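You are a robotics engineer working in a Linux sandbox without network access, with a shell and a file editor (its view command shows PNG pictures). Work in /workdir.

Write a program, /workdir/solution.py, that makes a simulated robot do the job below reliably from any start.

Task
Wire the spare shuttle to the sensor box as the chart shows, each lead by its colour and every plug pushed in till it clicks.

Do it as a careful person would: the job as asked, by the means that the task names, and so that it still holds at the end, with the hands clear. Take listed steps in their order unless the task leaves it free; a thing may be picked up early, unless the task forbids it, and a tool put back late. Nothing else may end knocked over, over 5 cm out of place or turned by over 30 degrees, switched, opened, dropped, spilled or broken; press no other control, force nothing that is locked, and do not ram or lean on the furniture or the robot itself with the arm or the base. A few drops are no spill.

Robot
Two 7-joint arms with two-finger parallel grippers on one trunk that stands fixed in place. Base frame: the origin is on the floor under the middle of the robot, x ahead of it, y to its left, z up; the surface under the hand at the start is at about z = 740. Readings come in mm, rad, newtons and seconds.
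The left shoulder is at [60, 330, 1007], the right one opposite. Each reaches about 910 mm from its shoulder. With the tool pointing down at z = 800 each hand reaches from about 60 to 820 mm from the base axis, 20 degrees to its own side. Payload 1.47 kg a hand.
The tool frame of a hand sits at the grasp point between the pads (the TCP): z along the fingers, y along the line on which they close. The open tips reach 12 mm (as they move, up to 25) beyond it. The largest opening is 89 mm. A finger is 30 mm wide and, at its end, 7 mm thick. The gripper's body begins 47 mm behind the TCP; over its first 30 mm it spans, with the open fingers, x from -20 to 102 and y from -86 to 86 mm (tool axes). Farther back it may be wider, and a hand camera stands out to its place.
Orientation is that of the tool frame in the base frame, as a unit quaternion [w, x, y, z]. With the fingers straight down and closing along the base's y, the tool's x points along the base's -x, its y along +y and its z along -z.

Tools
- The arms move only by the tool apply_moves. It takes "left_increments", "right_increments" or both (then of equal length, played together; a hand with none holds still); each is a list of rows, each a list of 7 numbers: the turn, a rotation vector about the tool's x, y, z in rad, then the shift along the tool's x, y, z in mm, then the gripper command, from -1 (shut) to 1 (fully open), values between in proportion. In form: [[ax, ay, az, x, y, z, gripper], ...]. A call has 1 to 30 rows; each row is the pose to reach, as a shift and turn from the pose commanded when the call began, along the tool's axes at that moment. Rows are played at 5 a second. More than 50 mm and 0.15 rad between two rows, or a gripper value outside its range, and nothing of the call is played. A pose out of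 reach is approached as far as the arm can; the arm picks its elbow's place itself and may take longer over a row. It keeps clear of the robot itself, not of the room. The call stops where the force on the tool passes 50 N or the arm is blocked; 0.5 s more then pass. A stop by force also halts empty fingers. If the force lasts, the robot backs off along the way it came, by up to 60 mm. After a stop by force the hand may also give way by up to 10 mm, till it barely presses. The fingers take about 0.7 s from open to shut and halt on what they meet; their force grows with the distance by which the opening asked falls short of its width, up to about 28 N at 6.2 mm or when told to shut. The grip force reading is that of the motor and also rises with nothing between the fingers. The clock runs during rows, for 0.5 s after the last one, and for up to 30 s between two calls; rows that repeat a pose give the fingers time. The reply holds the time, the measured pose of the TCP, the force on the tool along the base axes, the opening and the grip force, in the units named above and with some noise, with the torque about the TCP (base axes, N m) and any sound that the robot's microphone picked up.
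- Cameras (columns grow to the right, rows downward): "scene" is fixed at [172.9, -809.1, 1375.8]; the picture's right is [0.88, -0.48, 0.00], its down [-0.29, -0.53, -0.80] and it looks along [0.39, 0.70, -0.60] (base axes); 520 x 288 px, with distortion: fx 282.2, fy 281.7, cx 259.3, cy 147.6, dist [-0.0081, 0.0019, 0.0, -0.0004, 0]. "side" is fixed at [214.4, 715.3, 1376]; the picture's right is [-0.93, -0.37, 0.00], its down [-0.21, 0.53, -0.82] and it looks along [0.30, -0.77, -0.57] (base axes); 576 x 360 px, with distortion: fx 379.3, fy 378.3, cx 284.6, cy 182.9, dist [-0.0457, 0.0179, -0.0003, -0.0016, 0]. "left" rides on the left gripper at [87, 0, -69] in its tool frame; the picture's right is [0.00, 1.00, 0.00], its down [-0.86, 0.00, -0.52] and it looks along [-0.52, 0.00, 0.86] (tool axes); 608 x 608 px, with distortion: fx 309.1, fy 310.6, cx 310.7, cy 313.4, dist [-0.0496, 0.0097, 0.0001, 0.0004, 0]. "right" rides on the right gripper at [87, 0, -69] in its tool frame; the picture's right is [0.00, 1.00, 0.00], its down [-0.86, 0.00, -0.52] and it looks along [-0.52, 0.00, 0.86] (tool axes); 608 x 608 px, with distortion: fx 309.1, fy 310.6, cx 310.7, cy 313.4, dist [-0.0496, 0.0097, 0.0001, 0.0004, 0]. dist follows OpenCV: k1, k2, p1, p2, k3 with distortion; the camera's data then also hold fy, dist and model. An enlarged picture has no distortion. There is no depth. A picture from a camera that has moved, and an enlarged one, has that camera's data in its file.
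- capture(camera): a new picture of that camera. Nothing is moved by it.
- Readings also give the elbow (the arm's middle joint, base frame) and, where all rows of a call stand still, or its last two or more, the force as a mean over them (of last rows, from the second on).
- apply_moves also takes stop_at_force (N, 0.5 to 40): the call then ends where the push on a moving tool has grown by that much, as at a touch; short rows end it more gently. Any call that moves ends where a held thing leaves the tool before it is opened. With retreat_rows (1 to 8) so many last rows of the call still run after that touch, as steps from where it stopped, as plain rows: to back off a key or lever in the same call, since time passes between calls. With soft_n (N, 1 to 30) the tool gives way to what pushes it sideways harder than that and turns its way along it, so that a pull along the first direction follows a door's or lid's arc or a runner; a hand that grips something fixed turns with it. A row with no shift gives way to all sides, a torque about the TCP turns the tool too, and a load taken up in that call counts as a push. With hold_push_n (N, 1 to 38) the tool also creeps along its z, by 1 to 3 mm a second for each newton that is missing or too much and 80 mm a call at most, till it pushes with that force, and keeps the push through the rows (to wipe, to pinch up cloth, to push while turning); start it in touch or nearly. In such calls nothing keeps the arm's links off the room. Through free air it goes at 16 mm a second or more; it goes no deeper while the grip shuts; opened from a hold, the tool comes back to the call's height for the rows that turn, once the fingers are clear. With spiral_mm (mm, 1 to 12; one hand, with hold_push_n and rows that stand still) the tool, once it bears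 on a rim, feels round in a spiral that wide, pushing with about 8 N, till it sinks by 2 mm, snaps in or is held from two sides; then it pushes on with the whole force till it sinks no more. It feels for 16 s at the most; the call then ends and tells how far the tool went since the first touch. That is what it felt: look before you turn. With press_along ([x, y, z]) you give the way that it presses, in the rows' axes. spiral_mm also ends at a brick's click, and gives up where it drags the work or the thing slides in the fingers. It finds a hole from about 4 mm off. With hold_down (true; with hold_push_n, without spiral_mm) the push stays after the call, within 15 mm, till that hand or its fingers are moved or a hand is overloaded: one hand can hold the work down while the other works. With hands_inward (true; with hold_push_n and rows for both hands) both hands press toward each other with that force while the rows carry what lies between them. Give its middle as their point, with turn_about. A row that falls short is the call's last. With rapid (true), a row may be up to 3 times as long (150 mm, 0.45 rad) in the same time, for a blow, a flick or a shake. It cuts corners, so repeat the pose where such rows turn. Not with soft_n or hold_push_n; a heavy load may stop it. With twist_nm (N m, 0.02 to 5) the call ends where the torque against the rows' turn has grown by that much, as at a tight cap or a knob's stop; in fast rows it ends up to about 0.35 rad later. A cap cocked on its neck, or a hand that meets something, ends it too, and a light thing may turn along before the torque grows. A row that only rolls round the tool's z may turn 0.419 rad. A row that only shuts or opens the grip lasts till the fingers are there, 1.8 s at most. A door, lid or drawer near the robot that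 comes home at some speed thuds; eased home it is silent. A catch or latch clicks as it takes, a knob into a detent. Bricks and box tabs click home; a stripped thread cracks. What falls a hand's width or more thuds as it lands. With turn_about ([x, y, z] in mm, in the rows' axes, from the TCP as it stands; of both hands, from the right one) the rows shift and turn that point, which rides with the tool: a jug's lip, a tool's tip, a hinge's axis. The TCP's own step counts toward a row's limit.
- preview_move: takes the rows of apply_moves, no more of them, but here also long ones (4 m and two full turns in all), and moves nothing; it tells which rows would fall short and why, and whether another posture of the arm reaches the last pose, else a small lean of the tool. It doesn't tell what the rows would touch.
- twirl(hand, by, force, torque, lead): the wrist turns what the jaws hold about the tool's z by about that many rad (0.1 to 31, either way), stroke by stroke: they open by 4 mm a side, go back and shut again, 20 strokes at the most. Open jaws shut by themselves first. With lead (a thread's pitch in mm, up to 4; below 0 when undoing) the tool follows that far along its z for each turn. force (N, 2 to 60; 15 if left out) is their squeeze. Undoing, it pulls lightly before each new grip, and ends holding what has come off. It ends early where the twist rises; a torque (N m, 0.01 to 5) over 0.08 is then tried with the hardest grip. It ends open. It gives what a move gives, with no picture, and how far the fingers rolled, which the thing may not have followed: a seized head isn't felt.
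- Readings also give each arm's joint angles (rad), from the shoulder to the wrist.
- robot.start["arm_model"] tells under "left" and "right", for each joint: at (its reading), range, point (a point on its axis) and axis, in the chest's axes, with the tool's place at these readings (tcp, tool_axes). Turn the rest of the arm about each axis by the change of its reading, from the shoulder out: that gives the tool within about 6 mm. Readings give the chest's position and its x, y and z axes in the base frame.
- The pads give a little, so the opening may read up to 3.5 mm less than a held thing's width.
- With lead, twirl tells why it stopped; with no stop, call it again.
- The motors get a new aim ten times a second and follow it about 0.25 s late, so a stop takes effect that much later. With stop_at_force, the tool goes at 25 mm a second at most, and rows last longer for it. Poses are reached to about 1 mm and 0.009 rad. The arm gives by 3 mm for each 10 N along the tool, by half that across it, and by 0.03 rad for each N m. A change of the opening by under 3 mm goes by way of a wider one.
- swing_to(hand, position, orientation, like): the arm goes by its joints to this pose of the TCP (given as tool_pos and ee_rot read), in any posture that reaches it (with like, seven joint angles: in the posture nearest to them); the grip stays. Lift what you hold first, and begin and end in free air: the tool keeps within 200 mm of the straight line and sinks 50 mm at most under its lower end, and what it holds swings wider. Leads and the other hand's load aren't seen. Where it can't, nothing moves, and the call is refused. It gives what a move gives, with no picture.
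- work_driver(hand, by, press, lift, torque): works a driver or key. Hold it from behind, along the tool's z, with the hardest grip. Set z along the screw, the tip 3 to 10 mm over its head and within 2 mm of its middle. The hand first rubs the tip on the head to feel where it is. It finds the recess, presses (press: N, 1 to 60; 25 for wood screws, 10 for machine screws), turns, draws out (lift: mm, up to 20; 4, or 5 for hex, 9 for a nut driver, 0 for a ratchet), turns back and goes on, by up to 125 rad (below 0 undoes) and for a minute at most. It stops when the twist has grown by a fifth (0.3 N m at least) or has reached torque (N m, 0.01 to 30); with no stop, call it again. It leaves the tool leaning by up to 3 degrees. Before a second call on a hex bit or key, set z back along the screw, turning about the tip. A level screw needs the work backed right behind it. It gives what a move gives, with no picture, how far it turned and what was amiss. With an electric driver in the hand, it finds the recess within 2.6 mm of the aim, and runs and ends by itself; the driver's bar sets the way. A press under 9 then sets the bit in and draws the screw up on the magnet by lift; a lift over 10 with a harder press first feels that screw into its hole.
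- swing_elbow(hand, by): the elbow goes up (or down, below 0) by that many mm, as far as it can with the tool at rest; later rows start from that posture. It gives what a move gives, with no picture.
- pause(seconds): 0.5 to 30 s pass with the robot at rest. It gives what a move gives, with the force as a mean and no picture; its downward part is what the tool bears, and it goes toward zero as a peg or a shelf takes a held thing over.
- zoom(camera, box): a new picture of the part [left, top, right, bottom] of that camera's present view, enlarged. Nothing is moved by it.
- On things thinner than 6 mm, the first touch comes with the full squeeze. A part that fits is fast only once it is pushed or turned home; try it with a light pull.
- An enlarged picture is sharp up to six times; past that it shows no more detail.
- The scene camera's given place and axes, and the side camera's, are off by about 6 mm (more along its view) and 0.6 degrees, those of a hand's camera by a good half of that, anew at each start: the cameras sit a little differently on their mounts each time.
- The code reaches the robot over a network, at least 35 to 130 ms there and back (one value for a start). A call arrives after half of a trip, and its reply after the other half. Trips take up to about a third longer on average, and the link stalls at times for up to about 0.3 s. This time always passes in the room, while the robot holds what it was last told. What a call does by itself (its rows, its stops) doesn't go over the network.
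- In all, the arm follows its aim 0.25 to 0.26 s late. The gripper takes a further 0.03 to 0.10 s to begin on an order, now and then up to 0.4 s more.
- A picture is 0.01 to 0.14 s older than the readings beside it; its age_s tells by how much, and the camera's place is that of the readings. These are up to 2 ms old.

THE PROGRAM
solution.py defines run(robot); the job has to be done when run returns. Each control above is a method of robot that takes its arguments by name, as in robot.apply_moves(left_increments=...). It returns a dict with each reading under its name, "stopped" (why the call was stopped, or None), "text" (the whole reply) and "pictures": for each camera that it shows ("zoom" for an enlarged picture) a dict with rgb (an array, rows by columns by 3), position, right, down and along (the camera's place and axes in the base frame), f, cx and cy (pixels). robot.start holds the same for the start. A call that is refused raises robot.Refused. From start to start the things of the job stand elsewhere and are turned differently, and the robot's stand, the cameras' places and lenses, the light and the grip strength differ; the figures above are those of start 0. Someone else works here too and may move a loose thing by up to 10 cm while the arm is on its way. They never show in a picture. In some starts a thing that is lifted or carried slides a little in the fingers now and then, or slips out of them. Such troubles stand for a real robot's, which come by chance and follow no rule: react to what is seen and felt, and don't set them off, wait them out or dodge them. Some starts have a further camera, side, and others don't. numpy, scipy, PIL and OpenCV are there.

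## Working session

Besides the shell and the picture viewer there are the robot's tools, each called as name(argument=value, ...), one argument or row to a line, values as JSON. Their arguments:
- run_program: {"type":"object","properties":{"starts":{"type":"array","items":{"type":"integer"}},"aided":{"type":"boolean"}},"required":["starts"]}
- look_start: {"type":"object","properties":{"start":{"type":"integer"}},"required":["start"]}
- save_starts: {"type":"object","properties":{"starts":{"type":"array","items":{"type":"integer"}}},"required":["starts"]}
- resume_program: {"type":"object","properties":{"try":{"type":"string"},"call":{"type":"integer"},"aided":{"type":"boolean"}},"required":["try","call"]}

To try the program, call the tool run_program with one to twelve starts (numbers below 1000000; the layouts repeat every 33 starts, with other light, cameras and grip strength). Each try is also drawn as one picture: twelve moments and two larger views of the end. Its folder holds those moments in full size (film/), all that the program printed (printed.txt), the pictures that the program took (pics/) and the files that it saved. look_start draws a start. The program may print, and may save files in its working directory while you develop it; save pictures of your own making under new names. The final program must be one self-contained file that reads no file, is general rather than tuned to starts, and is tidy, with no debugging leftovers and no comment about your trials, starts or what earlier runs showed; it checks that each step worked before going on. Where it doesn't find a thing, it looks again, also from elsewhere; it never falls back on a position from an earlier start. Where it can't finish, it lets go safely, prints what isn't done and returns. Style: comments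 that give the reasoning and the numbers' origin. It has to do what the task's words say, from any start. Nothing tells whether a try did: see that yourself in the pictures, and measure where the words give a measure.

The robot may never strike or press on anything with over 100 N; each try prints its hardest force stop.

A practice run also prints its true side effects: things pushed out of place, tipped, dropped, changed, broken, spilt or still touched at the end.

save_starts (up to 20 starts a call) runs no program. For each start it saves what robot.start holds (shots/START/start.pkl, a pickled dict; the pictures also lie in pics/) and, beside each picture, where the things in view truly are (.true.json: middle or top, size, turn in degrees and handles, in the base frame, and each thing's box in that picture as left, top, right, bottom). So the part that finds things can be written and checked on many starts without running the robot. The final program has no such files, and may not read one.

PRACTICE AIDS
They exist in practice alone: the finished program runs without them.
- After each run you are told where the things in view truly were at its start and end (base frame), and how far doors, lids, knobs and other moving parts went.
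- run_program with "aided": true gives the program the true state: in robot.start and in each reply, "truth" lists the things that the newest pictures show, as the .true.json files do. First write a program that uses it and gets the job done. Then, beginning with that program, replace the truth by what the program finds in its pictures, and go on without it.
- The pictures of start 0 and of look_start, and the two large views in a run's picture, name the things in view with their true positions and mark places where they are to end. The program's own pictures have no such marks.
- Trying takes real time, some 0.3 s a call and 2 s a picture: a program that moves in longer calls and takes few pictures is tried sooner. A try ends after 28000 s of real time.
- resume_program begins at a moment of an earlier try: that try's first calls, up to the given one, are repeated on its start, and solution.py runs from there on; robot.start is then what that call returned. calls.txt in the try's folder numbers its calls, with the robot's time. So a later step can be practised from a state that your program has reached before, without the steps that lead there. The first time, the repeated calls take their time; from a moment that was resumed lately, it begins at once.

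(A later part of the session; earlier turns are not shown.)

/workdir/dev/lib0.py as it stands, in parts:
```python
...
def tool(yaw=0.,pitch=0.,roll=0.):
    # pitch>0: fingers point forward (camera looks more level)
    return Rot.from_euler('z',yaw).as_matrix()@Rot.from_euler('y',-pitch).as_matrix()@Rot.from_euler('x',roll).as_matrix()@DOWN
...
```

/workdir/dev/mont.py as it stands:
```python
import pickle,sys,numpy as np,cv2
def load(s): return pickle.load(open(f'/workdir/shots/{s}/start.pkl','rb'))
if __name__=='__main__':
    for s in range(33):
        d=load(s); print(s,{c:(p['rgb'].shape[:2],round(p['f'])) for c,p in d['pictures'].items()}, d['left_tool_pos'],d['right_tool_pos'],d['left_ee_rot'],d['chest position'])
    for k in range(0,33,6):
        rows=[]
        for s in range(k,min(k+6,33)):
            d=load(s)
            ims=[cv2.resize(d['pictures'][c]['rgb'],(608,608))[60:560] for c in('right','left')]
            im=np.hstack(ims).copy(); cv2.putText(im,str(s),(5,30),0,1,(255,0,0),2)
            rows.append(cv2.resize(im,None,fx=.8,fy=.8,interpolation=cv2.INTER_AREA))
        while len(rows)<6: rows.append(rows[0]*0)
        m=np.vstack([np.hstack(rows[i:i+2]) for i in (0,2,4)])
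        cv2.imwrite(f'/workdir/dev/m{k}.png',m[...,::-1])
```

```bash
cd /workdir; cat > dev/kin0.py <<'E'
import sys; sys.path.insert(0,'/workdir/dev')
from lib0 import *
from mont import load
np.set_printoptions(precision=2,suppress=True,linewidth=170)
class Kin:
    def __init__(s,start,side):
        m=start['arm_model'][side]; s.q0=np.array(m['at']); s.lim=np.array(m['range']); C=np.array(start['chest axes']).T; c=np.array(start['chest position'])
        s.pt=np.array(m['point'])@C.T+c; s.ax=np.array(m['axis'])@C.T; s.ax/=np.linalg.norm(s.ax,axis=1)[:,None]; s.tcp=C@m['tcp']+c; s.R=C@np.array(m['tool_axes']).T
    def fk(s,q):
        Rs=Rot.from_rotvec(s.ax*(q-s.q0)[:,None]).as_matrix(); R=np.eye(3); t=np.zeros(3); P=[];A=[]
        for i in range(7):
            P.append(R@s.pt[i]+t);A.append(R@s.ax[i]); t=t+R@(s.pt[i]-Rs[i]@s.pt[i]); R=R@Rs[i]
        return R@s.tcp+t,R@s.R,np.array(P),np.array(A)
    def ik(s,p,R,q,sw,n=60):
        q=q.copy()
        def swv(P):
            a=P[4]-P[0];a/=np.linalg.norm(a);e=P[3]-P[0];u=np.array([0,0,1.])-a*a[2];u/=np.linalg.norm(u);return np.arctan2(e@np.cross(u,a),e@u)
        for i in range(n):
            t,Rt,P,A=s.fk(q); w=swv(P); e=np.r_[(p-t)/300,Rot.from_matrix(R@Rt.T).as_rotvec(),sw-w]
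            if np.abs(e).max()<1e-3: return q
            J=np.r_[np.cross(A,t-P).T/300,A.T,[[ (swv(s.fk(q+1e-4*np.eye(7)[k])[2])-w)/1e-4 for k in range(7)]]]
            d=J.T@np.linalg.solve(J@J.T+1e-4*np.eye(7),e); q+=d*min(1,.4/np.abs(d).max())
        return q*np.nan
if __name__=='__main__':
    d=load(0); K=Kin(d,'left')
    print(K.fk(np.array([0.892, 0.178, -0.618, 2.304, 0.038, 0.41, -2.88]))[0], [558.4, 200.9, 859.9])
    print(Kin(d,'right').fk(np.array([3.063, -1.477, -1.607, 1.044, -1.47, 1.58, -2.175]))[0],[657.4, 0.3, 799.4])
    for p in ([660,0,800],[660,200,800],[660,425,800],[510,-100,800],[510,370,800],[400,490,767],[400,100,767],[560,555,767]):
        print(p)
        for sw in(-.5,0,.4,.8,1.2):
            q=K.ik(np.array(p,float),tool(),np.array([0,.5,0,1.7,0,1.2,-2.9]),sw); print('   ',sw,q,K.fk(q)[2][3] if q[0]==q[0] else '')
    for s in range(0,33,4): print(np.array(load(s)['left_joint angles']),np.array(load(s)['right_joint angles']))
E
python3 dev/kin0.py
```

```text
[557.98 200.87 859.77] [558.4, 200.9, 859.9]
[657.64   1.04 799.55] [657.4, 0.3, 799.4]
[660, 0, 800]
    -0.5 [ 0.82  1.04 -0.59  1.08  0.55  1.17 -2.88] [ 267.72  148.34 1118.58]
    0 [ 0.5   0.95  0.    1.1  -0.    1.09 -2.64] [ 295.5   200.48 1134.93]
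    0.4 [ 0.24  1.01  0.48  1.08 -0.44  1.15 -2.44] [ 319.33  242.76 1124.22]
    0.8 [ 0.05  1.15  0.9   1.05 -0.85  1.28 -2.3 ] [ 338.25  274.3  1096.86]
    1.2 [-0.04  1.33  1.28  1.03 -1.21  1.45 -2.21] [ 350.2   291.83 1061.01]
[660, 200, 800]
    -0.5 [ 0.76  0.82 -0.71  1.55  0.6   1.   -3.28] [ 258.98  189.69 1178.26]
    0 [ 0.21  0.67  0.    1.58 -0.    0.89 -2.93] [ 278.54  282.66 1203.52]
    0.4 [-0.24  0.77  0.59  1.56 -0.49  0.96 -2.64] [ 295.4   358.67 1186.96]
    0.8 [-0.51  0.99  1.02  1.53 -0.9   1.15 -2.44] [ 309.44  417.34 1143.99]
    1.2 [-0.62  1.26  1.35  1.5  -1.24  1.39 -2.33] [ 319.75  452.45 1085.38]
[660, 425, 800]
    -0.5 [ 0.41  0.8  -0.73  1.59  0.61  0.99 -3.66] [ 292.54  268.2  1182.27]
    0 [-0.16  0.65  0.    1.62 -0.    0.87 -3.3 ] [ 276.78  364.34 1208.13]
    0.4 [-0.63  0.75  0.6   1.6  -0.5   0.95 -3.  ] [ 264.66  443.25 1191.17]
    0.8 [-0.9   0.98  1.03  1.56 -0.91  1.14 -2.8 ] [ 256.23  504.56 1147.16]
    1.2 [-1.01  1.26  1.36  1.53 -1.24  1.38 -2.69] [ 252.84  542.16 1087.1 ]
[510, -100, 800]
    -0.5 [ 1.28  0.84 -0.7   1.51  0.6   1.02 -2.72] [ 162.72  105.07 1172.73]
    0 [ 0.76  0.7   0.    1.53 -0.    0.91 -2.38] [ 225.56  171.79 1197.21]
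    0.4 [ 0.33  0.79  0.58  1.52 -0.49  0.98 -2.1 ] [ 277.79  225.82 1181.15]
    0.8 [ 0.07  1.01  1.01  1.48 -0.9   1.16 -1.9 ] [ 318.92  266.94 1139.62]
    1.2 [-0.04  1.27  1.34  1.45 -1.24  1.39 -1.8 ] [ 345.03  290.5  1083.13]
[510, 370, 800]
    -0.5 [ 1.06  0.55 -1.16  2.26  0.73  0.79 -3.75] [ 185.37  205.66 1246.69]
    0 [-0.09  0.22  0.    2.31 -0.    0.62 -3.23] [ 174.24  340.18 1281.76]
    0.4 [-1.15  0.46  1.07  2.27 -0.62  0.73 -2.79] [ 163.92  450.25 1258.77]
    0.8 [-1.36  0.82  1.35  2.23 -1.02  1.   -2.53] [ 155.92  536.83 1198.48]
    1.2 [-1.42  1.19  1.52  2.2  -1.28  1.31 -2.41] [ 153.81  591.76 1113.35]
[400, 490, 767]
    -0.5 [ 0.94  0.52 -1.29  2.53  0.89  0.66 -4.22] [ 193.88  231.15 1253.86]
    0 [-0.44  0.11  0.    2.59  0.    0.43 -3.58] [ 137.45  366.49 1292.17]
    0.4 [-1.76  0.43  1.24  2.54 -0.77  0.59 -3.02] [  82.34  473.58 1266.89]
    0.8 [-1.92  0.81  1.4   2.49 -1.15  0.9  -2.78] [  34.59  553.75 1201.79]
    1.2 [-1.96  1.2   1.51  2.47 -1.38  1.25 -2.68] [   3.56  604.01 1108.85]
[400, 100, 767]
    -0.5 [ 1.81  0.55 -1.16  2.41  0.86  0.69 -3.16] [  66.17  152.71 1246.1 ]
    0 [ 0.59  0.2   0.    2.47 -0.    0.47 -2.55] [ 150.97  268.51 1283.75]
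    0.4 [-0.54  0.46  1.08  2.42 -0.73  0.62 -2.02] [ 214.08  368.16 1258.88]
    0.8 [-0.76  0.83  1.33  2.37 -1.13  0.92 -1.77] [ 258.3   447.43 1195.46]
    1.2 [-0.82  1.21  1.48  2.35 -1.37  1.26 -1.67] [ 285.65  497.32 1105.49]
[560, 555, 767]
    -0.5 [ 0.29  0.74 -0.8   1.88  0.7   0.84 -4.02] [ 285.2   302.55 1199.75]
    0 [-0.42  0.54  0.    1.92 -0.    0.68 -3.56] [ 238.91  410.53 1230.93]
    0.4 [-1.03  0.67  0.67  1.89 -0.58  0.79 -3.18] [ 198.06  497.96 1210.39]
    0.8 [-1.33  0.95  1.08  1.84 -1.    1.02 -2.95] [ 165.08  564.02 1158.1 ]
    1.2 [-1.45  1.26  1.36  1.82 -1.31  1.3  -2.84] [ 144.63  604.33 1085.78]
[ 0.9  -0.31 -0.23  1.96 -0.07  1.49 -2.46] [ 1.46 -0.74 -0.82  1.94 -0.52  1.73 -2.44]
[ 1.4  -0.9  -0.74  2.18 -0.56  1.69 -2.34] [ 0.76 -0.22 -0.09  1.9  -0.02  1.47 -2.46]
[ 0.18  0.08  0.34  1.59 -0.03  1.47 -2.62] [ 1.32 -0.72 -0.73  2.13 -0.45  1.59 -2.43]
[ 0.68 -0.28 -0.24  2.02 -0.07  1.39 -2.68] [ 1.46 -0.3  -0.89  2.08 -0.24  1.27 -2.48]
[ 1.06 -0.39 -0.38  2.02 -0.14  1.48 -2.42] [ 1.04 -0.43 -0.38  2.08 -0.15  1.47 -2.43]
[ 0.62 -0.43 -0.26  2.05 -0.11  1.5  -2.75] [ 1.5  -0.39 -0.89  2.   -0.3   1.4  -2.44]
[ 0.78 -0.29 -0.13  2.06 -0.04  1.36 -2.48] [ 1.31 -0.71 -0.76  2.21 -0.47  1.49 -2.42]
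[ 1.39 -0.93 -0.74  2.19 -0.57  1.71 -2.33] [ 0.82 -0.26 -0.16  1.87 -0.04  1.52 -2.47]
[ 1.3  -0.43 -0.95  2.09 -0.36  1.33 -2.66] [ 1.11 -0.53 -0.44  2.09 -0.22  1.54 -2.4 ]
```

```bash
cd /workdir; mkdir -p src; cat > src/a_geom.py <<'E'
import itertools

import cv2
import numpy as np
from scipy import ndimage
from scipy.optimize import least_squares, linear_sum_assignment
from scipy.spatial.transform import Rotation

UP = np.array([0.0, 0.0, 1.0])
SIDES = {"left": 1, "right": -1}

TABLE_Z = 740.0
SOCKET_Z = TABLE_Z + 40.0
CAMERA_AT = np.array([87.0, 0.0, -69.0])
CAMERA_AXES = np.array([[0, 1, 0], [-0.8557, 0, -0.5175], [-0.5175, 0, 0.8557]]).T
FIXTURES = {
    "box": {"1": 80, "2": 40, "3": 0, "4": -40, "5": -80},
    "valve": {"VALVE OUT": 300, "VALVE BACK": 200},
    "shuttle": {"HOME SENSOR": -195, "PART SENSOR": -275, "END SENSOR": -355},
}
ALONG_ROW = {name: v for fixture in FIXTURES.values() for name, v in fixture.items()}


class Trouble(Exception):
    """A step did not work; the text says what was seen or felt."""


def heading(yaw):
    return np.array([np.cos(yaw), np.sin(yaw), 0.0])


def leftward(yaw):
    return np.array([-np.sin(yaw), np.cos(yaw), 0.0])


def wrap(angle):
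    return (angle + np.pi) % (2 * np.pi) - np.pi


def tool_axes(yaw=0.0, pitch=0.0, roll=0.0):
    """Fingers down and the camera behind them; a pitch swings the fingers forward."""
    return Rotation.from_euler("ZYX", [yaw, -pitch, roll]).as_matrix() @ np.diag([-1.0, 1.0, -1.0])


class View:
    """A picture with its camera; `mount` corrects the camera's place (turn, then shift, camera axes)."""

    def __init__(self, picture, mount=None):
        self.rgb = picture["rgb"]
        self.given = (np.array(picture["position"], float),
                      np.array([picture["right"], picture["down"], picture["along"]], float).T)
        self.focal = np.array([picture["f"], picture.get("fy", picture["f"])])
        self.centre = np.array([picture["cx"], picture["cy"]])
        self.dist = np.array(picture.get("dist", np.zeros(5)), float)
        self.set_mount(np.zeros(6) if mount is None else mount)

    def set_mount(self, mount):
        place, axes = self.given
        self.place = place + axes @ mount[3:]
        self.axes = axes @ Rotation.from_rotvec(mount[:3]).as_matrix()

    def project(self, points):
        q = (points - self.place) @ self.axes
        depth = np.maximum(q[..., 2], 1.0)
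        x, y = np.clip(q[..., 0] / depth, -2, 2), np.clip(q[..., 1] / depth, -2, 2)
        k1, k2, p1, p2, _ = self.dist
        r2 = x * x + y * y
        radial = 1 + k1 * r2 + k2 * r2 * r2
        u = x * radial + 2 * p1 * x * y + p2 * (r2 + 2 * x * x)
        v = y * radial + p1 * (r2 + 2 * y * y) + 2 * p2 * x * y
        return np.stack([u, v], -1) * self.focal + self.centre

    def sample(self, points, image=None):
        """The image at a 2-d grid of points in the room; black outside the picture."""
        uv = self.project(points).astype(np.float32)
        return cv2.remap(self.rgb if image is None else image, uv[..., 0], uv[..., 1], cv2.INTER_LINEAR)


class Kinematics:
    """One arm's joints, from the robot's own model, to choose postures before moving."""

    def __init__(self, start, side):
        model = start["arm_model"][side]
        chest, origin = np.array(start["chest axes"]).T, np.array(start["chest position"])
        self.sign = SIDES[side]
        self.zero, self.range = np.array(model["at"]), np.array(model["range"])
        self.points = np.array(model["point"]) @ chest.T + origin
        self.axes = np.array(model["axis"]) @ chest.T
        self.tcp, self.tool = chest @ model["tcp"] + origin, chest @ np.array(model["tool_axes"]).T

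    def forward(self, q):
        turns = Rotation.from_rotvec(self.axes * (q - self.zero)[:, None]).as_matrix()
        rot, shift, points, axes = np.eye(3), np.zeros(3), [], []
        for turn, point, axis in zip(turns, self.points, self.axes):
            points.append(rot @ point + shift)
            axes.append(rot @ axis)
            shift = shift + rot @ (point - turn @ point)
            rot = rot @ turn
        return rot @ self.tcp + shift, rot @ self.tool, np.array(points), np.array(axes)

    def swivel(self, elbow, wrist):
        """How far the elbow leans outward, about the line from the shoulder to the wrist."""
        line = wrist - self.points[0]
        line = line / np.linalg.norm(line, axis=-1, keepdims=True)
        up = UP - line * line[..., 2:]
        out = self.sign * np.cross(up, line)
        arm = elbow - self.points[0]
        return np.arctan2((arm * out).sum(-1), (arm * up).sum(-1))

    def inverse(self, place, axes, swivel):
        """Joint angles for a pose with the elbow up and leaning so far out, or None.

        The last angle is left unwrapped, near -pi, where its dead zone is."""
        dx, dy = place[:2] - self.points[0][:2]
        azimuth = np.arctan2(dy, dx)
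        yaw = np.arctan2(-axes[0, 1], axes[1, 1])
        q = np.array([-self.sign * azimuth - swivel, 0.7, 1.2 * swivel, 1.8, -swivel, 1.0,
                      -np.pi + self.sign * wrap(yaw - azimuth) + 0.6 * swivel])
        for _ in range(30):
            tcp, tool, points, joints = self.forward(q)
            lean = self.swivel(points[3], points[4])
            error = np.r_[(place - tcp) / 300, Rotation.from_matrix(axes @ tool.T).as_rotvec(), swivel - lean]
            if np.abs(error).max() < 2e-3:
                return q
            order = np.arange(7)[:, None]
            elbows = points[3] + 1e-4 * np.cross(joints, points[3] - points) * (order < 3)
            wrists = points[4] + 1e-4 * np.cross(joints, points[4] - points) * (order < 4)
            jacobian = np.vstack([np.cross(joints, tcp - points).T / 300, joints.T,
                                  (self.swivel(elbows, wrists) - lean) / 1e-4])
            step = jacobian.T @ np.linalg.solve(jacobian @ jacobian.T + 1e-4 * np.eye(7), error)
            q = q + step * min(1.0, 0.4 / np.abs(step).max())
        return None

    def posture(self, place, axes, winding=0):
        """The best posture for a pose and its room to the joint limits (rad); (None, -1) if there is none."""
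        best = (None, -1.0)
        for swivel in ((0.7, 1.1), (0.0, -0.45))[winding]:
            q = self.inverse(np.asarray(place, float), axes, swivel)
            if q is None:
                break
            q[6] += 2 * np.pi * winding
            room = min((q - self.range[:, 0]).min(), (self.range[:, 1] - q).min(), (q[3] - 0.7) / 2)
            if room > best[1]:
                best = (q, room)
            if room > 0.25:
                break
        return best


class Arm:
    """Moves one hand to poses in the base frame and keeps its newest readings."""

    def __init__(self, robot, side):
        self.robot, self.side, self.sign = robot, side, SIDES[side]
        self.kinematics = Kinematics(robot.start, side)
        self.mount = np.zeros(6)
        self.opening = 89.0
        self.read(robot.start)
        self.aim_axes = self.axes

    def read(self, reply):
        key = self.side + "_"
        w, x, y, z = reply[key + "ee_rot"]
        self.place = np.array(reply[key + "tool_pos"], float)
        self.axes = Rotation.from_quat([x, y, z, w]).as_matrix()
        self.force = np.array(reply.get(key + "mean force", reply[key + "ft_force"]), float)
        self.width = reply[key + "gripper_width"]
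        self.joints = np.array(reply[key + "joint angles"])
        self.reply = reply

    def play(self, poses, rest=0, **options):
        """Play (shift, axes) pairs as rows, shifts being in base axes; then `rest` still rows."""
        grip = float(np.clip(self.opening / 44.5 - 1, -1, 1))
        rows = [[*map(float, Rotation.from_matrix(self.aim_axes.T @ axes).as_rotvec()),
                 *map(float, self.aim_axes.T @ shift), grip] for shift, axes in poses]
        rows += rows[-1:] * rest
        self.read(self.robot.apply_moves(**{self.side + "_increments": rows}, **options))
        self.aim_axes = poses[-1][1]
        if Rotation.from_matrix(self.aim_axes.T @ self.axes).magnitude() > 0.05:
            self.aim_axes = self.axes
        return self.reply

    def path(self, places, axes=None, step=40.0, turn_step=0.12):
        """Rows along straight lines through places; the turn is spread over the longest leg."""
        axes = self.aim_axes if axes is None else axes
        turn = Rotation.from_matrix(self.aim_axes.T @ axes).as_rotvec()
        corners = np.array([self.place, *places], float) - self.place
        lengths = np.linalg.norm(np.diff(corners, axis=0), axis=1)
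        poses = []
        for leg, length in enumerate(lengths):
            turning = leg == lengths.argmax()
            count = int(np.ceil(max(length / step, turning * np.linalg.norm(turn) / turn_step, 1)))
            for t in np.arange(1, count + 1) / count:
                share = t if turning else float(leg > lengths.argmax())
                poses.append((corners[leg] + t * (corners[leg + 1] - corners[leg]),
                              self.aim_axes @ Rotation.from_rotvec(share * turn).as_matrix()))
        return poses

    def move(self, *places, axes=None, opening=None, step=40.0, rest=1, **options):
        if opening is not None:
            self.opening = opening
        poses = self.path(places or [self.place], axes, step)
        while True:
            now, poses = poses[:30 - rest], poses[30 - rest:]
            reply = self.play(now, 0 if poses else rest, **options)
            if reply["stopped"] or not poses:
                return reply
            poses = [(shift - now[-1][0], turned) for shift, turned in poses]

    def swing(self, place, axes, joints):
        x, y, z, w = Rotation.from_matrix(axes).as_quat()
        self.read(self.robot.swing_to(hand=self.side, position=[*map(float, place)],
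                                      orientation=[float(v) for v in (w, x, y, z)], like=[*map(float, joints)]))
        self.aim_axes = axes
        return self.reply

    def look(self, box=None):
        if box is None:
            return View(self.robot.capture(camera=self.side)["pictures"][self.side], self.mount)
        return View(self.robot.zoom(camera=self.side, box=[int(v) for v in box])["pictures"]["zoom"], self.mount)


def viewpoint(target, distance, axes):
    """Where the TCP has to be for the camera to see a point a little above its picture's middle."""
    sight = axes @ CAMERA_AXES @ np.array([0.0, -0.2, 0.98])
    return target - distance * sight - axes @ CAMERA_AT


def ring_evidence(view, xs, ys):
    """For each place at socket height, how much it looks like a bright ring round a dark hole."""
    grey = view.rgb.min(2).astype(np.float32)
    grid = np.stack(np.broadcast_arrays(xs[:, None], ys[None, :], SOCKET_Z), -1)
    spokes = [np.array([0, np.cos(a), np.sin(a)]) for a in np.arange(8) * np.pi / 4]
    ring = np.array([view.sample(grid + 7 * spoke, grey) for spoke in spokes])
    outside = np.array([view.sample(grid + 12 * spoke, grey) for spoke in spokes])
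    weakest = np.sort(ring - np.maximum(outside, view.sample(grid, grey)), 0)[:4].mean(0)
    return np.clip(weakest / (ring.mean(0) + 20), 0, None)


def find_row(views):
    """Place and heading of the row of sockets, roughly, and the evidence for it."""
    cell = 2.0
    xs, ys = np.arange(400, 860, cell), np.arange(-700, 700, cell)
    maps = [ndimage.maximum_filter(ring_evidence(view, xs, ys), 3) for view in views]
    best = (0.0, None, 0.0)
    for yaw in np.radians(np.arange(-15, 15.1, 0.5)):
        total = 0
        for evidence in maps:
            shifts = [np.round(-v * leftward(yaw)[:2] / cell).astype(int) for v in ALONG_ROW.values()]
            summed = sum(np.roll(evidence, shift, (0, 1)) for shift in shifts)
            total = total + cv2.GaussianBlur(cv2.dilate(summed, np.ones((7, 7))), (0, 0), 1.5)
        i, j = np.unravel_index(total.argmax(), total.shape)
        if total[i, j] > best[0]:
            best = (total[i, j], np.array([xs[i], ys[j], SOCKET_Z]), yaw)
    return best


def find_ring(view, near, yaw, reach):
    """The middle of a socket's ring within `reach` mm of a place, in its upright face, and the match (0..1)."""
    cell = 0.25
    t = np.arange(-10, 10.01, cell)
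    radius = np.hypot(*np.meshgrid(t, t))
    ring = cv2.GaussianBlur(((radius > 5.6) & (radius < 8.3)).astype(np.float32), (0, 0), 2)
    t = np.arange(-10 - reach, 10.01 + reach, cell)
    face = view.sample(near + t[None, :, None] * leftward(yaw) + t[:, None, None] * UP)
    match = cv2.matchTemplate(face.min(2).astype(np.float32), ring, cv2.TM_CCOEFF_NORMED)
    _, score, _, (j, i) = cv2.minMaxLoc(match)
    if not (0 < i < len(match) - 1 and 0 < j < len(match) - 1):
        return near, 0.0
    across = (j + peak_offset(match[i, j - 1:j + 2])) * cell - reach
    up = (i + peak_offset(match[i - 1:i + 2, j])) * cell - reach
    return near + across * leftward(yaw) + up * UP, score


def peak_offset(three):
    before, top, after = three
    return 0.5 * (before - after) / min(before - 2 * top + after, -1e-9)


def adjust(views, sockets, yaw, reach):
    """Bundle adjustment: both cameras' mounts and all sockets from the rings seen in (side, view) pairs."""
    names = list(sockets)
    prior = np.array([sockets[name] for name in names])
    sightings = []
    for side, view in views:
        rings = [(k, *find_ring(view, point, yaw, reach)) for k, point in enumerate(prior)]
        rings = [(k, view.project(point)) for k, point, score in rings if score > 0.72]
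        if rings:
            sightings.append((side, view, [k for k, _ in rings], np.array([uv for _, uv in rings])))

    def residuals(x):
        mounts, points, errors = {"left": x[:6], "right": x[6:12]}, x[12:].reshape(-1, 3), []
        for side, view, seen, pixels in sightings:
            view.set_mount(mounts[side])
            errors.append((view.project(points[seen]) - pixels).ravel())
        return np.concatenate(errors + [0.2 * x[:12] / spread, 0.2 * (points - prior).ravel() / 30])

    spread = np.tile([0.006] * 3 + [4.0] * 3, 2)
    fit = least_squares(residuals, np.r_[np.zeros(12), prior.ravel()], loss="soft_l1", f_scale=0.3,
                        x_scale=np.r_[spread, np.full(prior.size, 4.0)])
    mounts = {"left": fit.x[:6], "right": fit.x[6:12]}
    for side, view in views:
        view.set_mount(mounts[side])
    counts = {name: sum(k in seen for _, _, seen, _ in sightings) for k, name in enumerate(names)}
    misfit = np.median(np.abs(fit.fun[:-len(fit.x)])) if sightings else np.inf
    return mounts, dict(zip(names, fit.x[12:].reshape(-1, 3))), counts, misfit
E
cat > dev/aided1.py <<'E'

import pickle, time
CHART={'yellow':('1','HOME SENSOR'),'blue':('2','VALVE OUT'),'orange':('3','PART SENSOR'),'black':('4','VALVE BACK'),'green':('5','END SENSOR')}
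def log(A,tag):
    P=A.kinematics.forward(A.joints)[2]
    print(f"  {tag:8s} t={A.reply['clock']} {A.side} p={A.place} F={A.force} w={A.width} q={A.joints.round(2)} sw={A.kinematics.swivel(P[3],P[4]):.2f}",A.reply.get('heard') or '',(A.reply['stopped'] or '')[:60])
def goto(A,p,R):
    c=[A.kinematics.posture(p,R,w) for w in(0,1)]
    w=int(A.joints[6]>0); 
    if c[w][1]<.1: w=1-w
    A.swing(p,R,c[w][0])
def run(robot):
    np.set_printoptions(precision=1,suppress=True,linewidth=200)
    arms={s:Arm(robot,s) for s in SIDES}
    def park(A): goto(A,np.array([380,A.sign*430,1050.]),tool_axes(A.sign*.5))
    views=[]
    for A in arms.values():
        goto(A,np.array([430,A.sign*220,1020.]),tool_axes(0,.45)); A.move(rest=2); log(A,'first')
    views=[(s,A.look()) for s,A in arms.items()]
    t=time.process_time(); sc,mid,yaw=find_row([v for _,v in views]); print('row',sc,mid,yaw,time.process_time()-t)
    for A in arms.values(): park(A)
    for s,A in arms.items():
        T=mid+leftward(yaw)*(110 if s=='left' else -170)
        for d,y,p,r in[(280,.45,.55,0),(280,-.45,.55,0),(240,0,.7,.4),(240,0,.7,-.4),(230,0,.25,0),(230,0,.9,0)]:
            R=tool_axes(yaw+y,p,r); P=viewpoint(T,d,R)
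            try: goto(A,P,R)
            except Exception as e: print('no view',P,e); continue
            A.move(rest=2); log(A,'cal'); views.append((s,A.look()))
        park(A)
    S={n:mid+v*leftward(yaw) for n,v in ALONG_ROW.items()}
    for reach in(14,3):
        t=time.process_time(); mounts,S,cnt,mis=adjust(views,S,yaw,reach); print(mis,cnt,time.process_time()-t)
    print({k:(np.degrees(m[:3]).round(2).tolist(),m[3:]) for k,m in mounts.items()},S)
    for s,A in arms.items(): A.mount=mounts[s]
    pickle.dump((mounts,S),open('cal.pkl','wb'))
    d=S['VALVE OUT']-S['END SENSOR']; yaw=np.arctan2(-d[0],d[1])
    def survey():
        T={}
        for A in arms.values(): goto(A,np.array([mid[0]-150,mid[1]-30+A.sign*235,1060.]),tool_axes(yaw))
        for s,A in arms.items():
            r=robot.capture(camera=s)
            for t in r['truth']:
                if 'plug' in t['name']: T[(t['name'],tuple(t['centre']))]=t
        return list(T.values())
    for colour in('yellow','black','orange','blue','green'):
        todo=sorted(CHART[colour],key=lambda n:-ALONG_ROW[n])
        while todo:
            plugs=sorted([t for t in survey() if t['name']==colour+' plug' and t['centre'][2]<772],key=lambda t:-t['centre'][1])
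            print(colour,todo,[(t['centre'],t['yaw']+90,t['tilt']) for t in plugs])
            if len(plugs)!=len(todo): print('count'); break
            k=0
            if len(todo)==2:
                sep=[S[todo[0]][1]-plugs[1]['centre'][1],plugs[0]['centre'][1]-S[todo[1]][1]]
                k=int(np.argmin([abs(v-200)+(300 if v<70 else 0) for v in sep]))
            t=plugs[k]; name=todo.pop(k); C=np.array(t['centre']); py=wrap(np.radians(t['yaw']+90))
            G=C-heading(py)*7; G[2]=767; I=S[name]-heading(yaw)*22+[0,0,19.5]
            opts=[]
            for A in arms.values():
                for w in(0,1):
                    q,m=A.kinematics.posture(G,tool_axes(py),w); m2=A.kinematics.posture(I,tool_axes(yaw),w)[1]
                    opts.append((min(m,m2,.3)-.05*w+1e-4*A.sign*(G[1]+I[1]),A.side,w,q,m,m2))
            print('  opts',[(o[1],o[2],round(o[4],2),round(o[5],2)) for o in opts])
            sc,side,w,q,_,_=max(opts,key=lambda o:o[0]); A=arms[side]
            park(arms['left' if side=='right' else 'right'])
            H=G+heading(py)*15; H[2]=885
            q=A.kinematics.posture(H,tool_axes(py),w)[0] if A.kinematics.posture(H,tool_axes(py),w)[0] is not None else q
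            try: A.swing(H,tool_axes(py),q)
            except robot.Refused as e: print('refused',e); continue
            A.move(opening=89,rest=2); log(A,'high'); r=robot.capture(camera=side)
            t=min([t for t in r['truth'] if t['name']==colour+' plug'],key=lambda t:np.linalg.norm(t['centre']-C))
            C=np.array(t['centre']); py=wrap(np.radians(t['yaw']+90)); G=C-heading(py)*7; G[2]=767
            A.move(G+[0,0,30],axes=tool_axes(py),opening=30); A.move(G+[0,0,22]); log(A,'hover'); A.look()
            A.move(G-[0,0,5],step=3,stop_at_force=5); log(A,'touch')
            A.move(A.place+[0,0,1.5]); A.move(opening=0,rest=2); log(A,'grip'); dz=A.place[2]-747.3
            box=[255,345,365,455]; A.look(box)
            if not 13<A.width<16.5:
                print('BAD GRIP'); A.move(opening=30,rest=2); A.move(A.place+[0,0,120]); continue
            I=S[name]-heading(yaw)*44+[0,0,dz]
            A.move([*A.place[:2],830],[*I[:2],830],I,axes=tool_axes(yaw),step=25,rest=2); log(A,'pre')
            r=robot.zoom(camera=side,box=[245,360,375,490])
            t=min([t for t in r['truth'] if t['name']==colour+' plug'],key=lambda t:np.linalg.norm(t['centre']-A.place)); off=np.array(t['centre'])-A.place; print('  in hand',off,t['yaw'],t['tilt'],dz)
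            if A.width<13: print('LOST'); A.move(A.place+[0,0,120],opening=30); continue
            if abs(off[2]+dz)>1: dz=-off[2]
            for i in range(4):
                goal=S[name]-heading(yaw)*(off[0]+26.5+6-i)+[0,0,dz]; A.move(goal,rest=1); e=A.place-goal; print('   err',e)
                if np.hypot(*e[1:])<.6: break
            A.move(A.place+heading(yaw)*32,step=1.5,rest=2,stop_at_force=20); log(A,'push'); print('   depth',(A.place-S[name])[0]+off[0]+26.5)
            A.move(A.place-heading(yaw)*3,rest=2); log(A,'relax')
            A.move(opening=26,rest=2); A.move(A.place+[0,0,50],A.place+[-30,0,130]); log(A,'out')
    survey()
E
cat src/a_geom.py dev/aided1.py > solution.py
```

```text
(no output)
```

run_program(
  starts=[0],
  aided=true,
)

```text
start 0: the program ran to its end; ended at 363 s after 265 calls; force stops 0; side effects: none; picture: runs/008_start0/film.png
truly, at the start (base frame, mm): yellow lead middle [442.0, -60.0, 743.0]; yellow plug middle [586.0, -12.0, 747.0], turned -97.0 degrees; yellow plug middle [571.0, -139.0, 747.0], turned -97.0 degrees; blue lead middle [457.0, 321.0, 743.0]; blue plug middle [601.0, 369.0, 747.0], turned -96.0 degrees; blue plug middle [587.0, 242.0, 747.0], turned -96.0 degrees; orange lead middle [430.0, -321.0, 743.0]; orange plug middle [500.0, -186.0, 747.0], turned -53.0 degrees; orange plug middle [578.0, -288.0, 747.0], turned -53.0 degrees; black lead middle [348.0, -1.0, 740.0]; black plug middle [480.0, 69.0, 747.0], turned -90.0 degrees; black plug middle [490.0, -58.0, 747.0], turned -87.0 degrees; green lead middle [370.0, -481.0, 741.0]; green plug middle [460.0, -357.0, 748.0], turned -61.0 degrees; green plug middle [521.0, -470.0, 747.0], turned -61.0 degrees
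truly, at the end (base frame, mm): yellow lead middle [551.0, -139.0, 760.0]; yellow plug middle [669.0, 0.0, 780.0], turned -90.0 degrees; yellow plug middle [669.0, -274.0, 780.0], turned -91.0 degrees; blue lead middle [544.0, 88.0, 759.0]; blue plug middle [669.0, 220.0, 780.0], turned -90.0 degrees; blue plug middle [669.0, -40.0, 780.0], turned -90.0 degrees; orange lead middle [433.0, -322.0, 743.0]; orange plug middle [516.0, -200.0, 748.0], turned -57.0 degrees; orange plug middle [578.0, -288.0, 748.0], turned -53.0 degrees; black lead middle [541.0, 1.0, 757.0]; black plug middle [669.0, 120.0, 780.0], turned -90.0 degrees; black plug middle [669.0, -120.0, 780.0], turned -90.0 degrees; green lead middle [545.0, -297.0, 762.0]; green plug middle [669.0, -160.0, 780.0], turned -90.0 degrees; green plug middle [670.0, -435.0, 780.0], turned -90.0 degrees; wiring chart middle [885.0, -15.0, 899.0], turned -85.0 degrees
.2] F=[0.1 0.2 0. ] w=29.6 q=[-1.5  1.1  1.5  2.4 -1.3  1.1 -2.9] sw=1.07  stopped in row 9 (right hand): the force on the tool changed
  grip     t=307.9 right p=[ 453.5 -361.4  770.9] F=[ 0.3 -0.   0. ] w=14.8 q=[-1.5  1.1  1.5  2.4 -1.3  1.1 -2.9] sw=1.07  
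  pre      t=312.2 right p=[ 639.4 -158.8  804.5] F=[-0.1  0.  -0.3] w=14.8 q=[-0.5  1.1  1.2  1.6 -1.1  1.3 -2.3] sw=1.00  
  in hand [  8.6  -0.2 -23.5] -89.0 89 23.600000000000023
   err [ 0.3 -0.7 -0.2]
   err [ 0.4  0.9 -0.3]
   err [-0.4 -0.4 -0.3]
  push     t=319.4 right p=[ 661.6 -159.9  803.3] F=[-4.3 -0.8  1.2] w=14.8 q=[-0.5  1.1  1.2  1.4 -1.1  1.3 -2.4] sw=1.01 snap stopped in row 17 (right hand): the force on the tool change
   depth 12.177402565886041
  relax    t=320.6 right p=[ 661.5 -160.1  803.1] F=[ 4.8  3.4 -4. ] w=14.8 q=[-0.5  1.1  1.2  1.4 -1.1  1.3 -2.3] sw=1.01  
  out      t=324.2 right p=[ 629.  -160.4  935.3] F=[0.1 0.2 0.7] w=26.1 q=[-0.6  0.9  1.4  1.5 -0.9  1.5 -2.4] sw=0.98  
green ['END SENSOR'] [([502.0, -486.0, 748.0], -53.0, 90)]
  opts [('left', 0, -1.0, -1.0), ('left', 1, -1.0, -1.0), ('right', 0, np.float64(0.75), np.float64(0.32)), ('right', 1, np.float64(-0.16), np.float64(0.41))]
  high     t=334.7 right p=[ 506.6 -492.2  884.9] F=[ 0.1 -0.  -0.1] w=88.7 q=[-1.7  0.7  1.5  2.1 -0.8  1.1 -2. ] sw=0.68  
  hover    t=337.2 right p=[ 497.1 -480.4  788.7] F=[ 0.1  0.6 -0.6] w=29.9 q=[-1.5  0.7  1.2  2.2 -0.9  0.9 -1.9] sw=0.67  
  touch    t=339.9 right p=[ 497.1 -480.   765. ] F=[-0.3  0.4  0.6] w=29.9 q=[-1.4  0.8  1.1  2.2 -1.   0.8 -1.9] sw=0.67  stopped in row 10 (right hand): the force on the tool change
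  grip     t=342.4 right p=[ 497.2 -480.   766.2] F=[ 0.1  0.  -0.1] w=14.9 q=[-1.4  0.8  1.1  2.2 -1.   0.9 -1.9] sw=0.67  
  pre      t=346.1 right p=[ 641.2 -436.4  800.1] F=[ 0.1 -0.1 -0.3] w=15.4 q=[-1.   1.   1.1  1.6 -1.   1.2 -2.8] sw=0.90  
  in hand [  7.8  -0.6 -19.1] -91.0 90 18.90000000000009
   err [ 0.3  1.7 -1.4]
   err [-1.  -0.8  0.9]
   err [ 0.5 -0.6 -1. ]
   err [0.3 0.8 0.3]
  push     t=354.0 right p=[ 662.5 -434.5  799.4] F=[-1.  -0.1 -0.6] w=14.8 q=[-0.9  1.1  1.1  1.5 -1.   1.2 -2.8] sw=0.90 snap stopped in row 16 (right hand): the force on the tool change
   depth 11.567698163971158
  relax    t=355.2 right p=[ 662.1 -434.6  798.9] F=[ 5.6 -0.2 -2.9] w=14.8 q=[-0.9  1.1  1.1  1.5 -1.   1.2 -2.8] sw=0.90  
  out      t=358.8 right p=[ 631.1 -433.7  929.6] F=[ 0.5 -0.2  1.3] w=25.4 q=[-1.1  0.8  1.3  1.6 -0.8  1.4 -2.8] sw=0.86
```

```bash
cd /workdir; ls -la --time-style=full-iso runs/008_start0 | head; grep -v "err \[\|opts\|cal  \|high\|hover\|  out" runs/008_start0/printed.txt | cut -c1-230
```

```text
total 1312
drwxr-xr-x 4 agent agent    4096 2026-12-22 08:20:43.548215187 +0000 .
drwxr-xr-x 8 agent agent    4096 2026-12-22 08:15:29.424229294 +0000 ..
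-rw-r--r-- 1 agent agent     925 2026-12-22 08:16:08.932014527 +0000 cal.pkl
-rw-r--r-- 1 agent agent    5669 1970-01-01 00:00:00.000000000 +0000 calls.txt
drwxr-xr-x 2 agent agent    4096 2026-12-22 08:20:43.536215188 +0000 film
-rw-r--r-- 1 agent agent 1276346 1970-01-01 00:00:00.000000000 +0000 film.png
drwxr-xr-x 2 agent agent    4096 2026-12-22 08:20:30.620192717 +0000 pics
-rw-r--r-- 1 agent agent   15539 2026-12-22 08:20:27.549354092 +0000 printed.txt
-rw-r--r-- 1 agent agent   20216 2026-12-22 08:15:29.432465022 +0000 solution.py
  first    t=5.2 left p=[ 430.   220.1 1019.7] F=[-0.1 -0.1 -0.3] w=88.7 q=[-1.9  0.9  2.4  2.5 -0.9  1.1 -2.1] sw=0.77  
  first    t=11.1 right p=[ 430.  -219.9 1019.8] F=[-0.1  0.3  0. ] w=89.1 q=[-1.8  0.9  2.4  2.5 -0.9  1.1 -2.1] sw=0.78  
row 6.653838 [688. -80. 780.] 0.0 1.068410265
0.1327347819629381 {'1': 10, '2': 13, '3': 14, '4': 14, '5': 13, 'VALVE OUT': 7, 'VALVE BACK': 10, 'HOME SENSOR': 9, 'PART SENSOR': 8, 'END SENSOR': 7} 0.8682891340000003
0.13088272126672962 {'1': 10, '2': 13, '3': 14, '4': 14, '5': 13, 'VALVE OUT': 7, 'VALVE BACK': 10, 'HOME SENSOR': 9, 'PART SENSOR': 8, 'END SENSOR': 7} 0.4827767490000001
{'left': ([0.05, 0.02, -0.22], array([-0.8,  2.7,  1.3])), 'right': ([-0.17, 0.02, -0.13], array([ 3.4, -6.5, -5.8]))} {'1': array([684.2,   0. , 780.6]), '2': array([684.3, -39.9, 780.6]), '3': array([684.3, -79.9, 780.6]), '4': 
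yellow ['1', 'HOME SENSOR'] [([586.0, -12.0, 747.0], -7.0, 90), ([571.0, -139.0, 747.0], -7.0, 90)]
  touch    t=80.4 right p=[582.5 -11.1 764.9] F=[-0.2  0.3  1.5] w=30.3 q=[-0.1  1.   0.8  1.6 -0.8  1.  -2. ] sw=0.66  stopped in row 10 (right hand): the force on the tool change
  grip     t=83.0 right p=[582.2 -11.3 766.3] F=[ 0.1 -0.1 -0. ] w=15.0 q=[-0.1  1.   0.9  1.6 -0.8  1.  -2. ] sw=0.66  
  pre      t=85.7 right p=[639.7   0.9 799.7] F=[ 0.3  0.4 -0.6] w=15.0 q=[ 0.   1.1  0.8  1.2 -0.8  1.2 -2.3] sw=0.71  
  in hand [  4.3   0.1 -18.7] -90.0 90 19.0
  push     t=93.8 right p=[665.5   0.2 798.6] F=[ 0.2 -0.6 -0.7] w=15.0 q=[ 0.1  1.1  0.8  1.  -0.8  1.3 -2.3] sw=0.72 snap stopped in row 17 (right hand): the force on the tool change
   depth 12.078457017031269
  relax    t=95.0 right p=[665.4  -0.  798.5] F=[ 5.6  2.3 -3.4] w=15.0 q=[ 0.1  1.1  0.8  1.  -0.8  1.2 -2.3] sw=0.72  
yellow ['HOME SENSOR'] [([610.0, -147.0, 748.0], -11.0, 90)]
  touch    t=115.6 right p=[ 603.5 -144.9  764.9] F=[-1.7 -0.1  2.5] w=29.9 q=[-0.4  0.9  0.9  1.7 -0.8  1.  -2.1] sw=0.67  
  grip     t=118.2 right p=[ 602.2 -145.6  765.1] F=[-0.  -0.2  0.9] w=14.5 q=[-0.4  0.9  0.9  1.8 -0.8  1.  -2.1] sw=0.66  
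  pre      t=121.5 right p=[ 641.4 -273.6  799.7] F=[ 0.2 -0.1 -0.3] w=14.8 q=[-0.7  0.9  1.   1.7 -0.8  1.1 -2.5] sw=0.71  
  in hand [  7.6  -0.4 -17.7] -90.0 90 17.800000000000068
  push     t=129.6 right p=[ 662.3 -274.8  797.9] F=[-2.3 -1.2  2.2] w=14.8 q=[-0.6  0.9  1.   1.6 -0.8  1.1 -2.6] sw=0.72 snap stopped in row 16 (right hand): the force on the tool change
   depth 11.596989757955043
  relax    t=130.8 right p=[ 662.1 -274.8  797.5] F=[3.1 0.6 0.5] w=14.8 q=[-0.6  0.9  1.   1.6 -0.8  1.1 -2.6] sw=0.72  
black ['VALVE BACK', '4'] [([512.0, 24.0, 748.0], 5.0, 90), ([545.0, -44.0, 748.0], 40.0, 90)]
  touch    t=149.7 left p=[505.8  24.  764.9] F=[-1.   1.3  4.3] w=29.9 q=[-0.3  0.9  1.   1.9 -0.9  0.9 -1.9] sw=0.68  
  grip     t=152.2 left p=[505.1  24.1 765.3] F=[-0.2  0.2  0.8] w=14.7 q=[-0.3  0.8  1.   1.9 -0.9  0.9 -1.9] sw=0.68  
  pre      t=155.7 left p=[640.9 122.1 796.7] F=[ 0.2 -0.3 -0.3] w=14.7 q=[-0.3  1.   1.   1.5 -0.9  1.1 -2.3] sw=0.75  
  in hand [  7.1  -0.1 -17.7] -90.0 90 18.0
  push     t=163.9 left p=[662.6 120.4 797.8] F=[-1.4  0.4 -1.2] w=14.7 q=[-0.3  1.   0.9  1.4 -0.8  1.2 -2.4] sw=0.76 snap stopped in row 17 (left hand): the force on the tool changed
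   depth 12.089718424703392
  relax    t=165.1 left p=[662.3 120.6 797.5] F=[ 8.3 -2.9 -3.4] w=14.7 q=[-0.3  1.   0.9  1.4 -0.8  1.1 -2.4] sw=0.76  
black ['4'] [([546.0, -127.0, 748.0], -35.0, 89)]
  touch    t=184.1 right p=[ 541.6 -124.5  765. ] F=[-0.7  0.   2.5] w=29.4 q=[-0.5  0.8  1.   2.  -0.9  0.9 -1.5] sw=0.68  
  grip     t=186.5 right p=[ 540.3 -124.3  765.9] F=[ 0.2 -0.   0.2] w=14.4 q=[-0.5  0.8  1.   2.  -0.9  0.9 -1.5] sw=0.69  
  pre      t=189.8 right p=[ 641.2 -117.7  798.5] F=[ 0.5  0.1 -0.2] w=14.4 q=[-0.4  1.   1.1  1.5 -0.9  1.2 -2.3] sw=0.85  
  in hand [  5.8  -0.3 -18.5] -90.0 90 18.600000000000023
  push     t=197.9 right p=[ 663.7 -119.5  799. ] F=[-1.1  0.  -1.9] w=14.4 q=[-0.3  1.1  1.   1.4 -0.9  1.2 -2.4] sw=0.85 snap stopped in row 17 (right hand): the force on the tool change
   depth 11.55519036885687
  relax    t=199.2 right p=[ 663.6 -119.8  798.8] F=[ 5.8  3.4 -4.1] w=14.4 q=[-0.3  1.1  1.   1.4 -0.9  1.2 -2.4] sw=0.86  
orange ['3', 'PART SENSOR'] [([506.0, -189.0, 748.0], 34.0, 90), ([578.0, -288.0, 748.0], 37.0, 90)]
  touch    t=218.3 right p=[ 501.8 -194.5  777.9] F=[ 0.2 -0.2  2.7] w=30.0 q=[-1.   1.1  1.4  2.2 -1.2  1.2 -2.6] sw=1.05  stopped in row 7 (right hand): the force on the tool changed
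  grip     t=221.1 right p=[ 503.1 -194.7  781.9] F=[ 1.  -0.4  3.4] w=7.8 q=[-1.   1.1  1.4  2.2 -1.2  1.2 -2.6] sw=1.05  
BAD GRIP
orange ['PART SENSOR'] [([511.0, -194.0, 748.0], 37.0, 90), ([578.0, -288.0, 748.0], 37.0, 90)]
count
blue ['VALVE OUT', '2'] [([601.0, 369.0, 747.0], -6.0, 90), ([587.0, 242.0, 747.0], -6.0, 90)]
  touch    t=241.4 left p=[580.4 242.3 764.9] F=[-0.5  0.9  0.6] w=30.2 q=[-0.8  0.9  1.1  1.9 -1.   0.9 -2.5] sw=0.72  stopped in row 11 (left hand): the force on the tool changed
  grip     t=244.0 left p=[580.1 242.  766.2] F=[-0.   0.1  0.1] w=14.9 q=[-0.8  0.9  1.1  1.9 -0.9  0.9 -2.5] sw=0.72  
  pre      t=248.5 left p=[641.4 -40.1 798.3] F=[-0.2  0.1 -0.4] w=14.9 q=[ 0.1  1.2  0.9  1.  -0.8  1.3 -2.2] sw=0.81  
  in hand [  6.6   0.1 -18.3] -90.0 90 18.90000000000009
  push     t=254.8 left p=[662.6 -39.9 799.1] F=[-0.9  0.3 -1.2] w=14.9 q=[ 0.2  1.2  0.9  0.8 -0.8  1.4 -2.3] sw=0.81 snap stopped in row 17 (left hand): the force on the tool changed
   depth 11.376447132204362
  relax    t=256.0 left p=[662.1 -39.5 798.8] F=[ 8.6 -4.9 -4.2] w=14.9 q=[ 0.2  1.2  0.9  0.8 -0.8  1.3 -2.3] sw=0.81  
blue ['VALVE OUT'] [([617.0, 369.0, 748.0], 68.0, 90)]
  touch    t=274.2 left p=[614.  362.  764.8] F=[-0.7  0.1  1. ] w=30.4 q=[-0.9  0.9  1.   1.8 -0.9  0.9 -1.5] sw=0.68  stopped in row 10 (left hand): the force on the tool changed
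  grip     t=276.8 left p=[614.  362.1 765.9] F=[-0.  -0.1 -0.1] w=15.0 q=[-0.9  0.9  1.   1.8 -0.9  0.9 -1.5] sw=0.68  
  pre      t=280.9 left p=[640.  220.2 800.4] F=[ 0.2 -0.2 -0.8] w=15.0 q=[-0.7  1.   1.1  1.6 -1.   1.2 -2.4] sw=0.88  
  in hand [  7.    0.8 -18.4] -90.0 90 18.600000000000023
  push     t=286.4 left p=[662.  219.9 798.6] F=[-2.4  0.8  1.4] w=15.0 q=[-0.6  1.1  1.1  1.5 -1.   1.2 -2.4] sw=0.88 snap stopped in row 18 (left hand): the force on the tool changed
   depth 11.612024441445783
  relax    t=287.6 left p=[661.9 220.  798.5] F=[ 4.8 -0.8  0.3] w=15.0 q=[-0.6  1.   1.1  1.5 -1.   1.2 -2.4] sw=0.88  
green ['5', 'END SENSOR'] [([460.0, -357.0, 748.0], 29.0, 88), ([521.0, -470.0, 747.0], 29.0, 90)]
  touch    t=305.3 right p=[ 453.6 -361.6  769.2] F=[0.1 0.2 0. ] w=29.6 q=[-1.5  1.1  1.5  2.4 -1.3  1.1 -2.9] sw=1.07  stopped in row 9 (right hand): the force on the tool changed
  grip     t=307.9 right p=[ 453.5 -361.4  770.9] F=[ 0.3 -0.   0. ] w=14.8 q=[-1.5  1.1  1.5  2.4 -1.3  1.1 -2.9] sw=1.07  
  pre      t=312.2 right p=[ 639.4 -158.8  804.5] F=[-0.1  0.  -0.3] w=14.8 q=[-0.5  1.1  1.2  1.6 -1.1  1.3 -2.3] sw=1.00  
  in hand [  8.6  -0.2 -23.5] -89.0 89 23.600000000000023
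  push     t=319.4 right p=[ 661.6 -159.9  803.3] F=[-4.3 -0.8  1.2] w=14.8 q=[-0.5  1.1  1.2  1.4 -1.1  1.3 -2.4] sw=1.01 snap stopped in row 17 (right hand): the force on the tool change
   depth 12.177402565886041
  relax    t=320.6 right p=[ 661.5 -160.1  803.1] F=[ 4.8  3.4 -4. ] w=14.8 q=[-0.5  1.1  1.2  1.4 -1.1  1.3 -2.3] sw=1.01  
green ['END SENSOR'] [([502.0, -486.0, 748.0], -53.0, 90)]
  touch    t=339.9 right p=[ 497.1 -480.   765. ] F=[-0.3  0.4  0.6] w=29.9 q=[-1.4  0.8  1.1  2.2 -1.   0.8 -1.9] sw=0.67  stopped in row 10 (right hand): the force on the tool change
  grip     t=342.4 right p=[ 497.2 -480.   766.2] F=[ 0.1  0.  -0.1] w=14.9 q=[-1.4  0.8  1.1  2.2 -1.   0.9 -1.9] sw=0.67  
  pre      t=346.1 right p=[ 641.2 -436.4  800.1] F=[ 0.1 -0.1 -0.3] w=15.4 q=[-1.   1.   1.1  1.6 -1.   1.2 -2.8] sw=0.90  
  in hand [  7.8  -0.6 -19.1] -91.0 90 18.90000000000009
  push     t=354.0 right p=[ 662.5 -434.5  799.4] F=[-1.  -0.1 -0.6] w=14.8 q=[-0.9  1.1  1.1  1.5 -1.   1.2 -2.8] sw=0.90 snap stopped in row 16 (right hand): the force on the tool change
   depth 11.567698163971158
  relax    t=355.2 right p=[ 662.1 -434.6  798.9] F=[ 5.6 -0.2 -2.9] w=14.8 q=[-0.9  1.1  1.1  1.5 -1.   1.2 -2.8] sw=0.90  
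```

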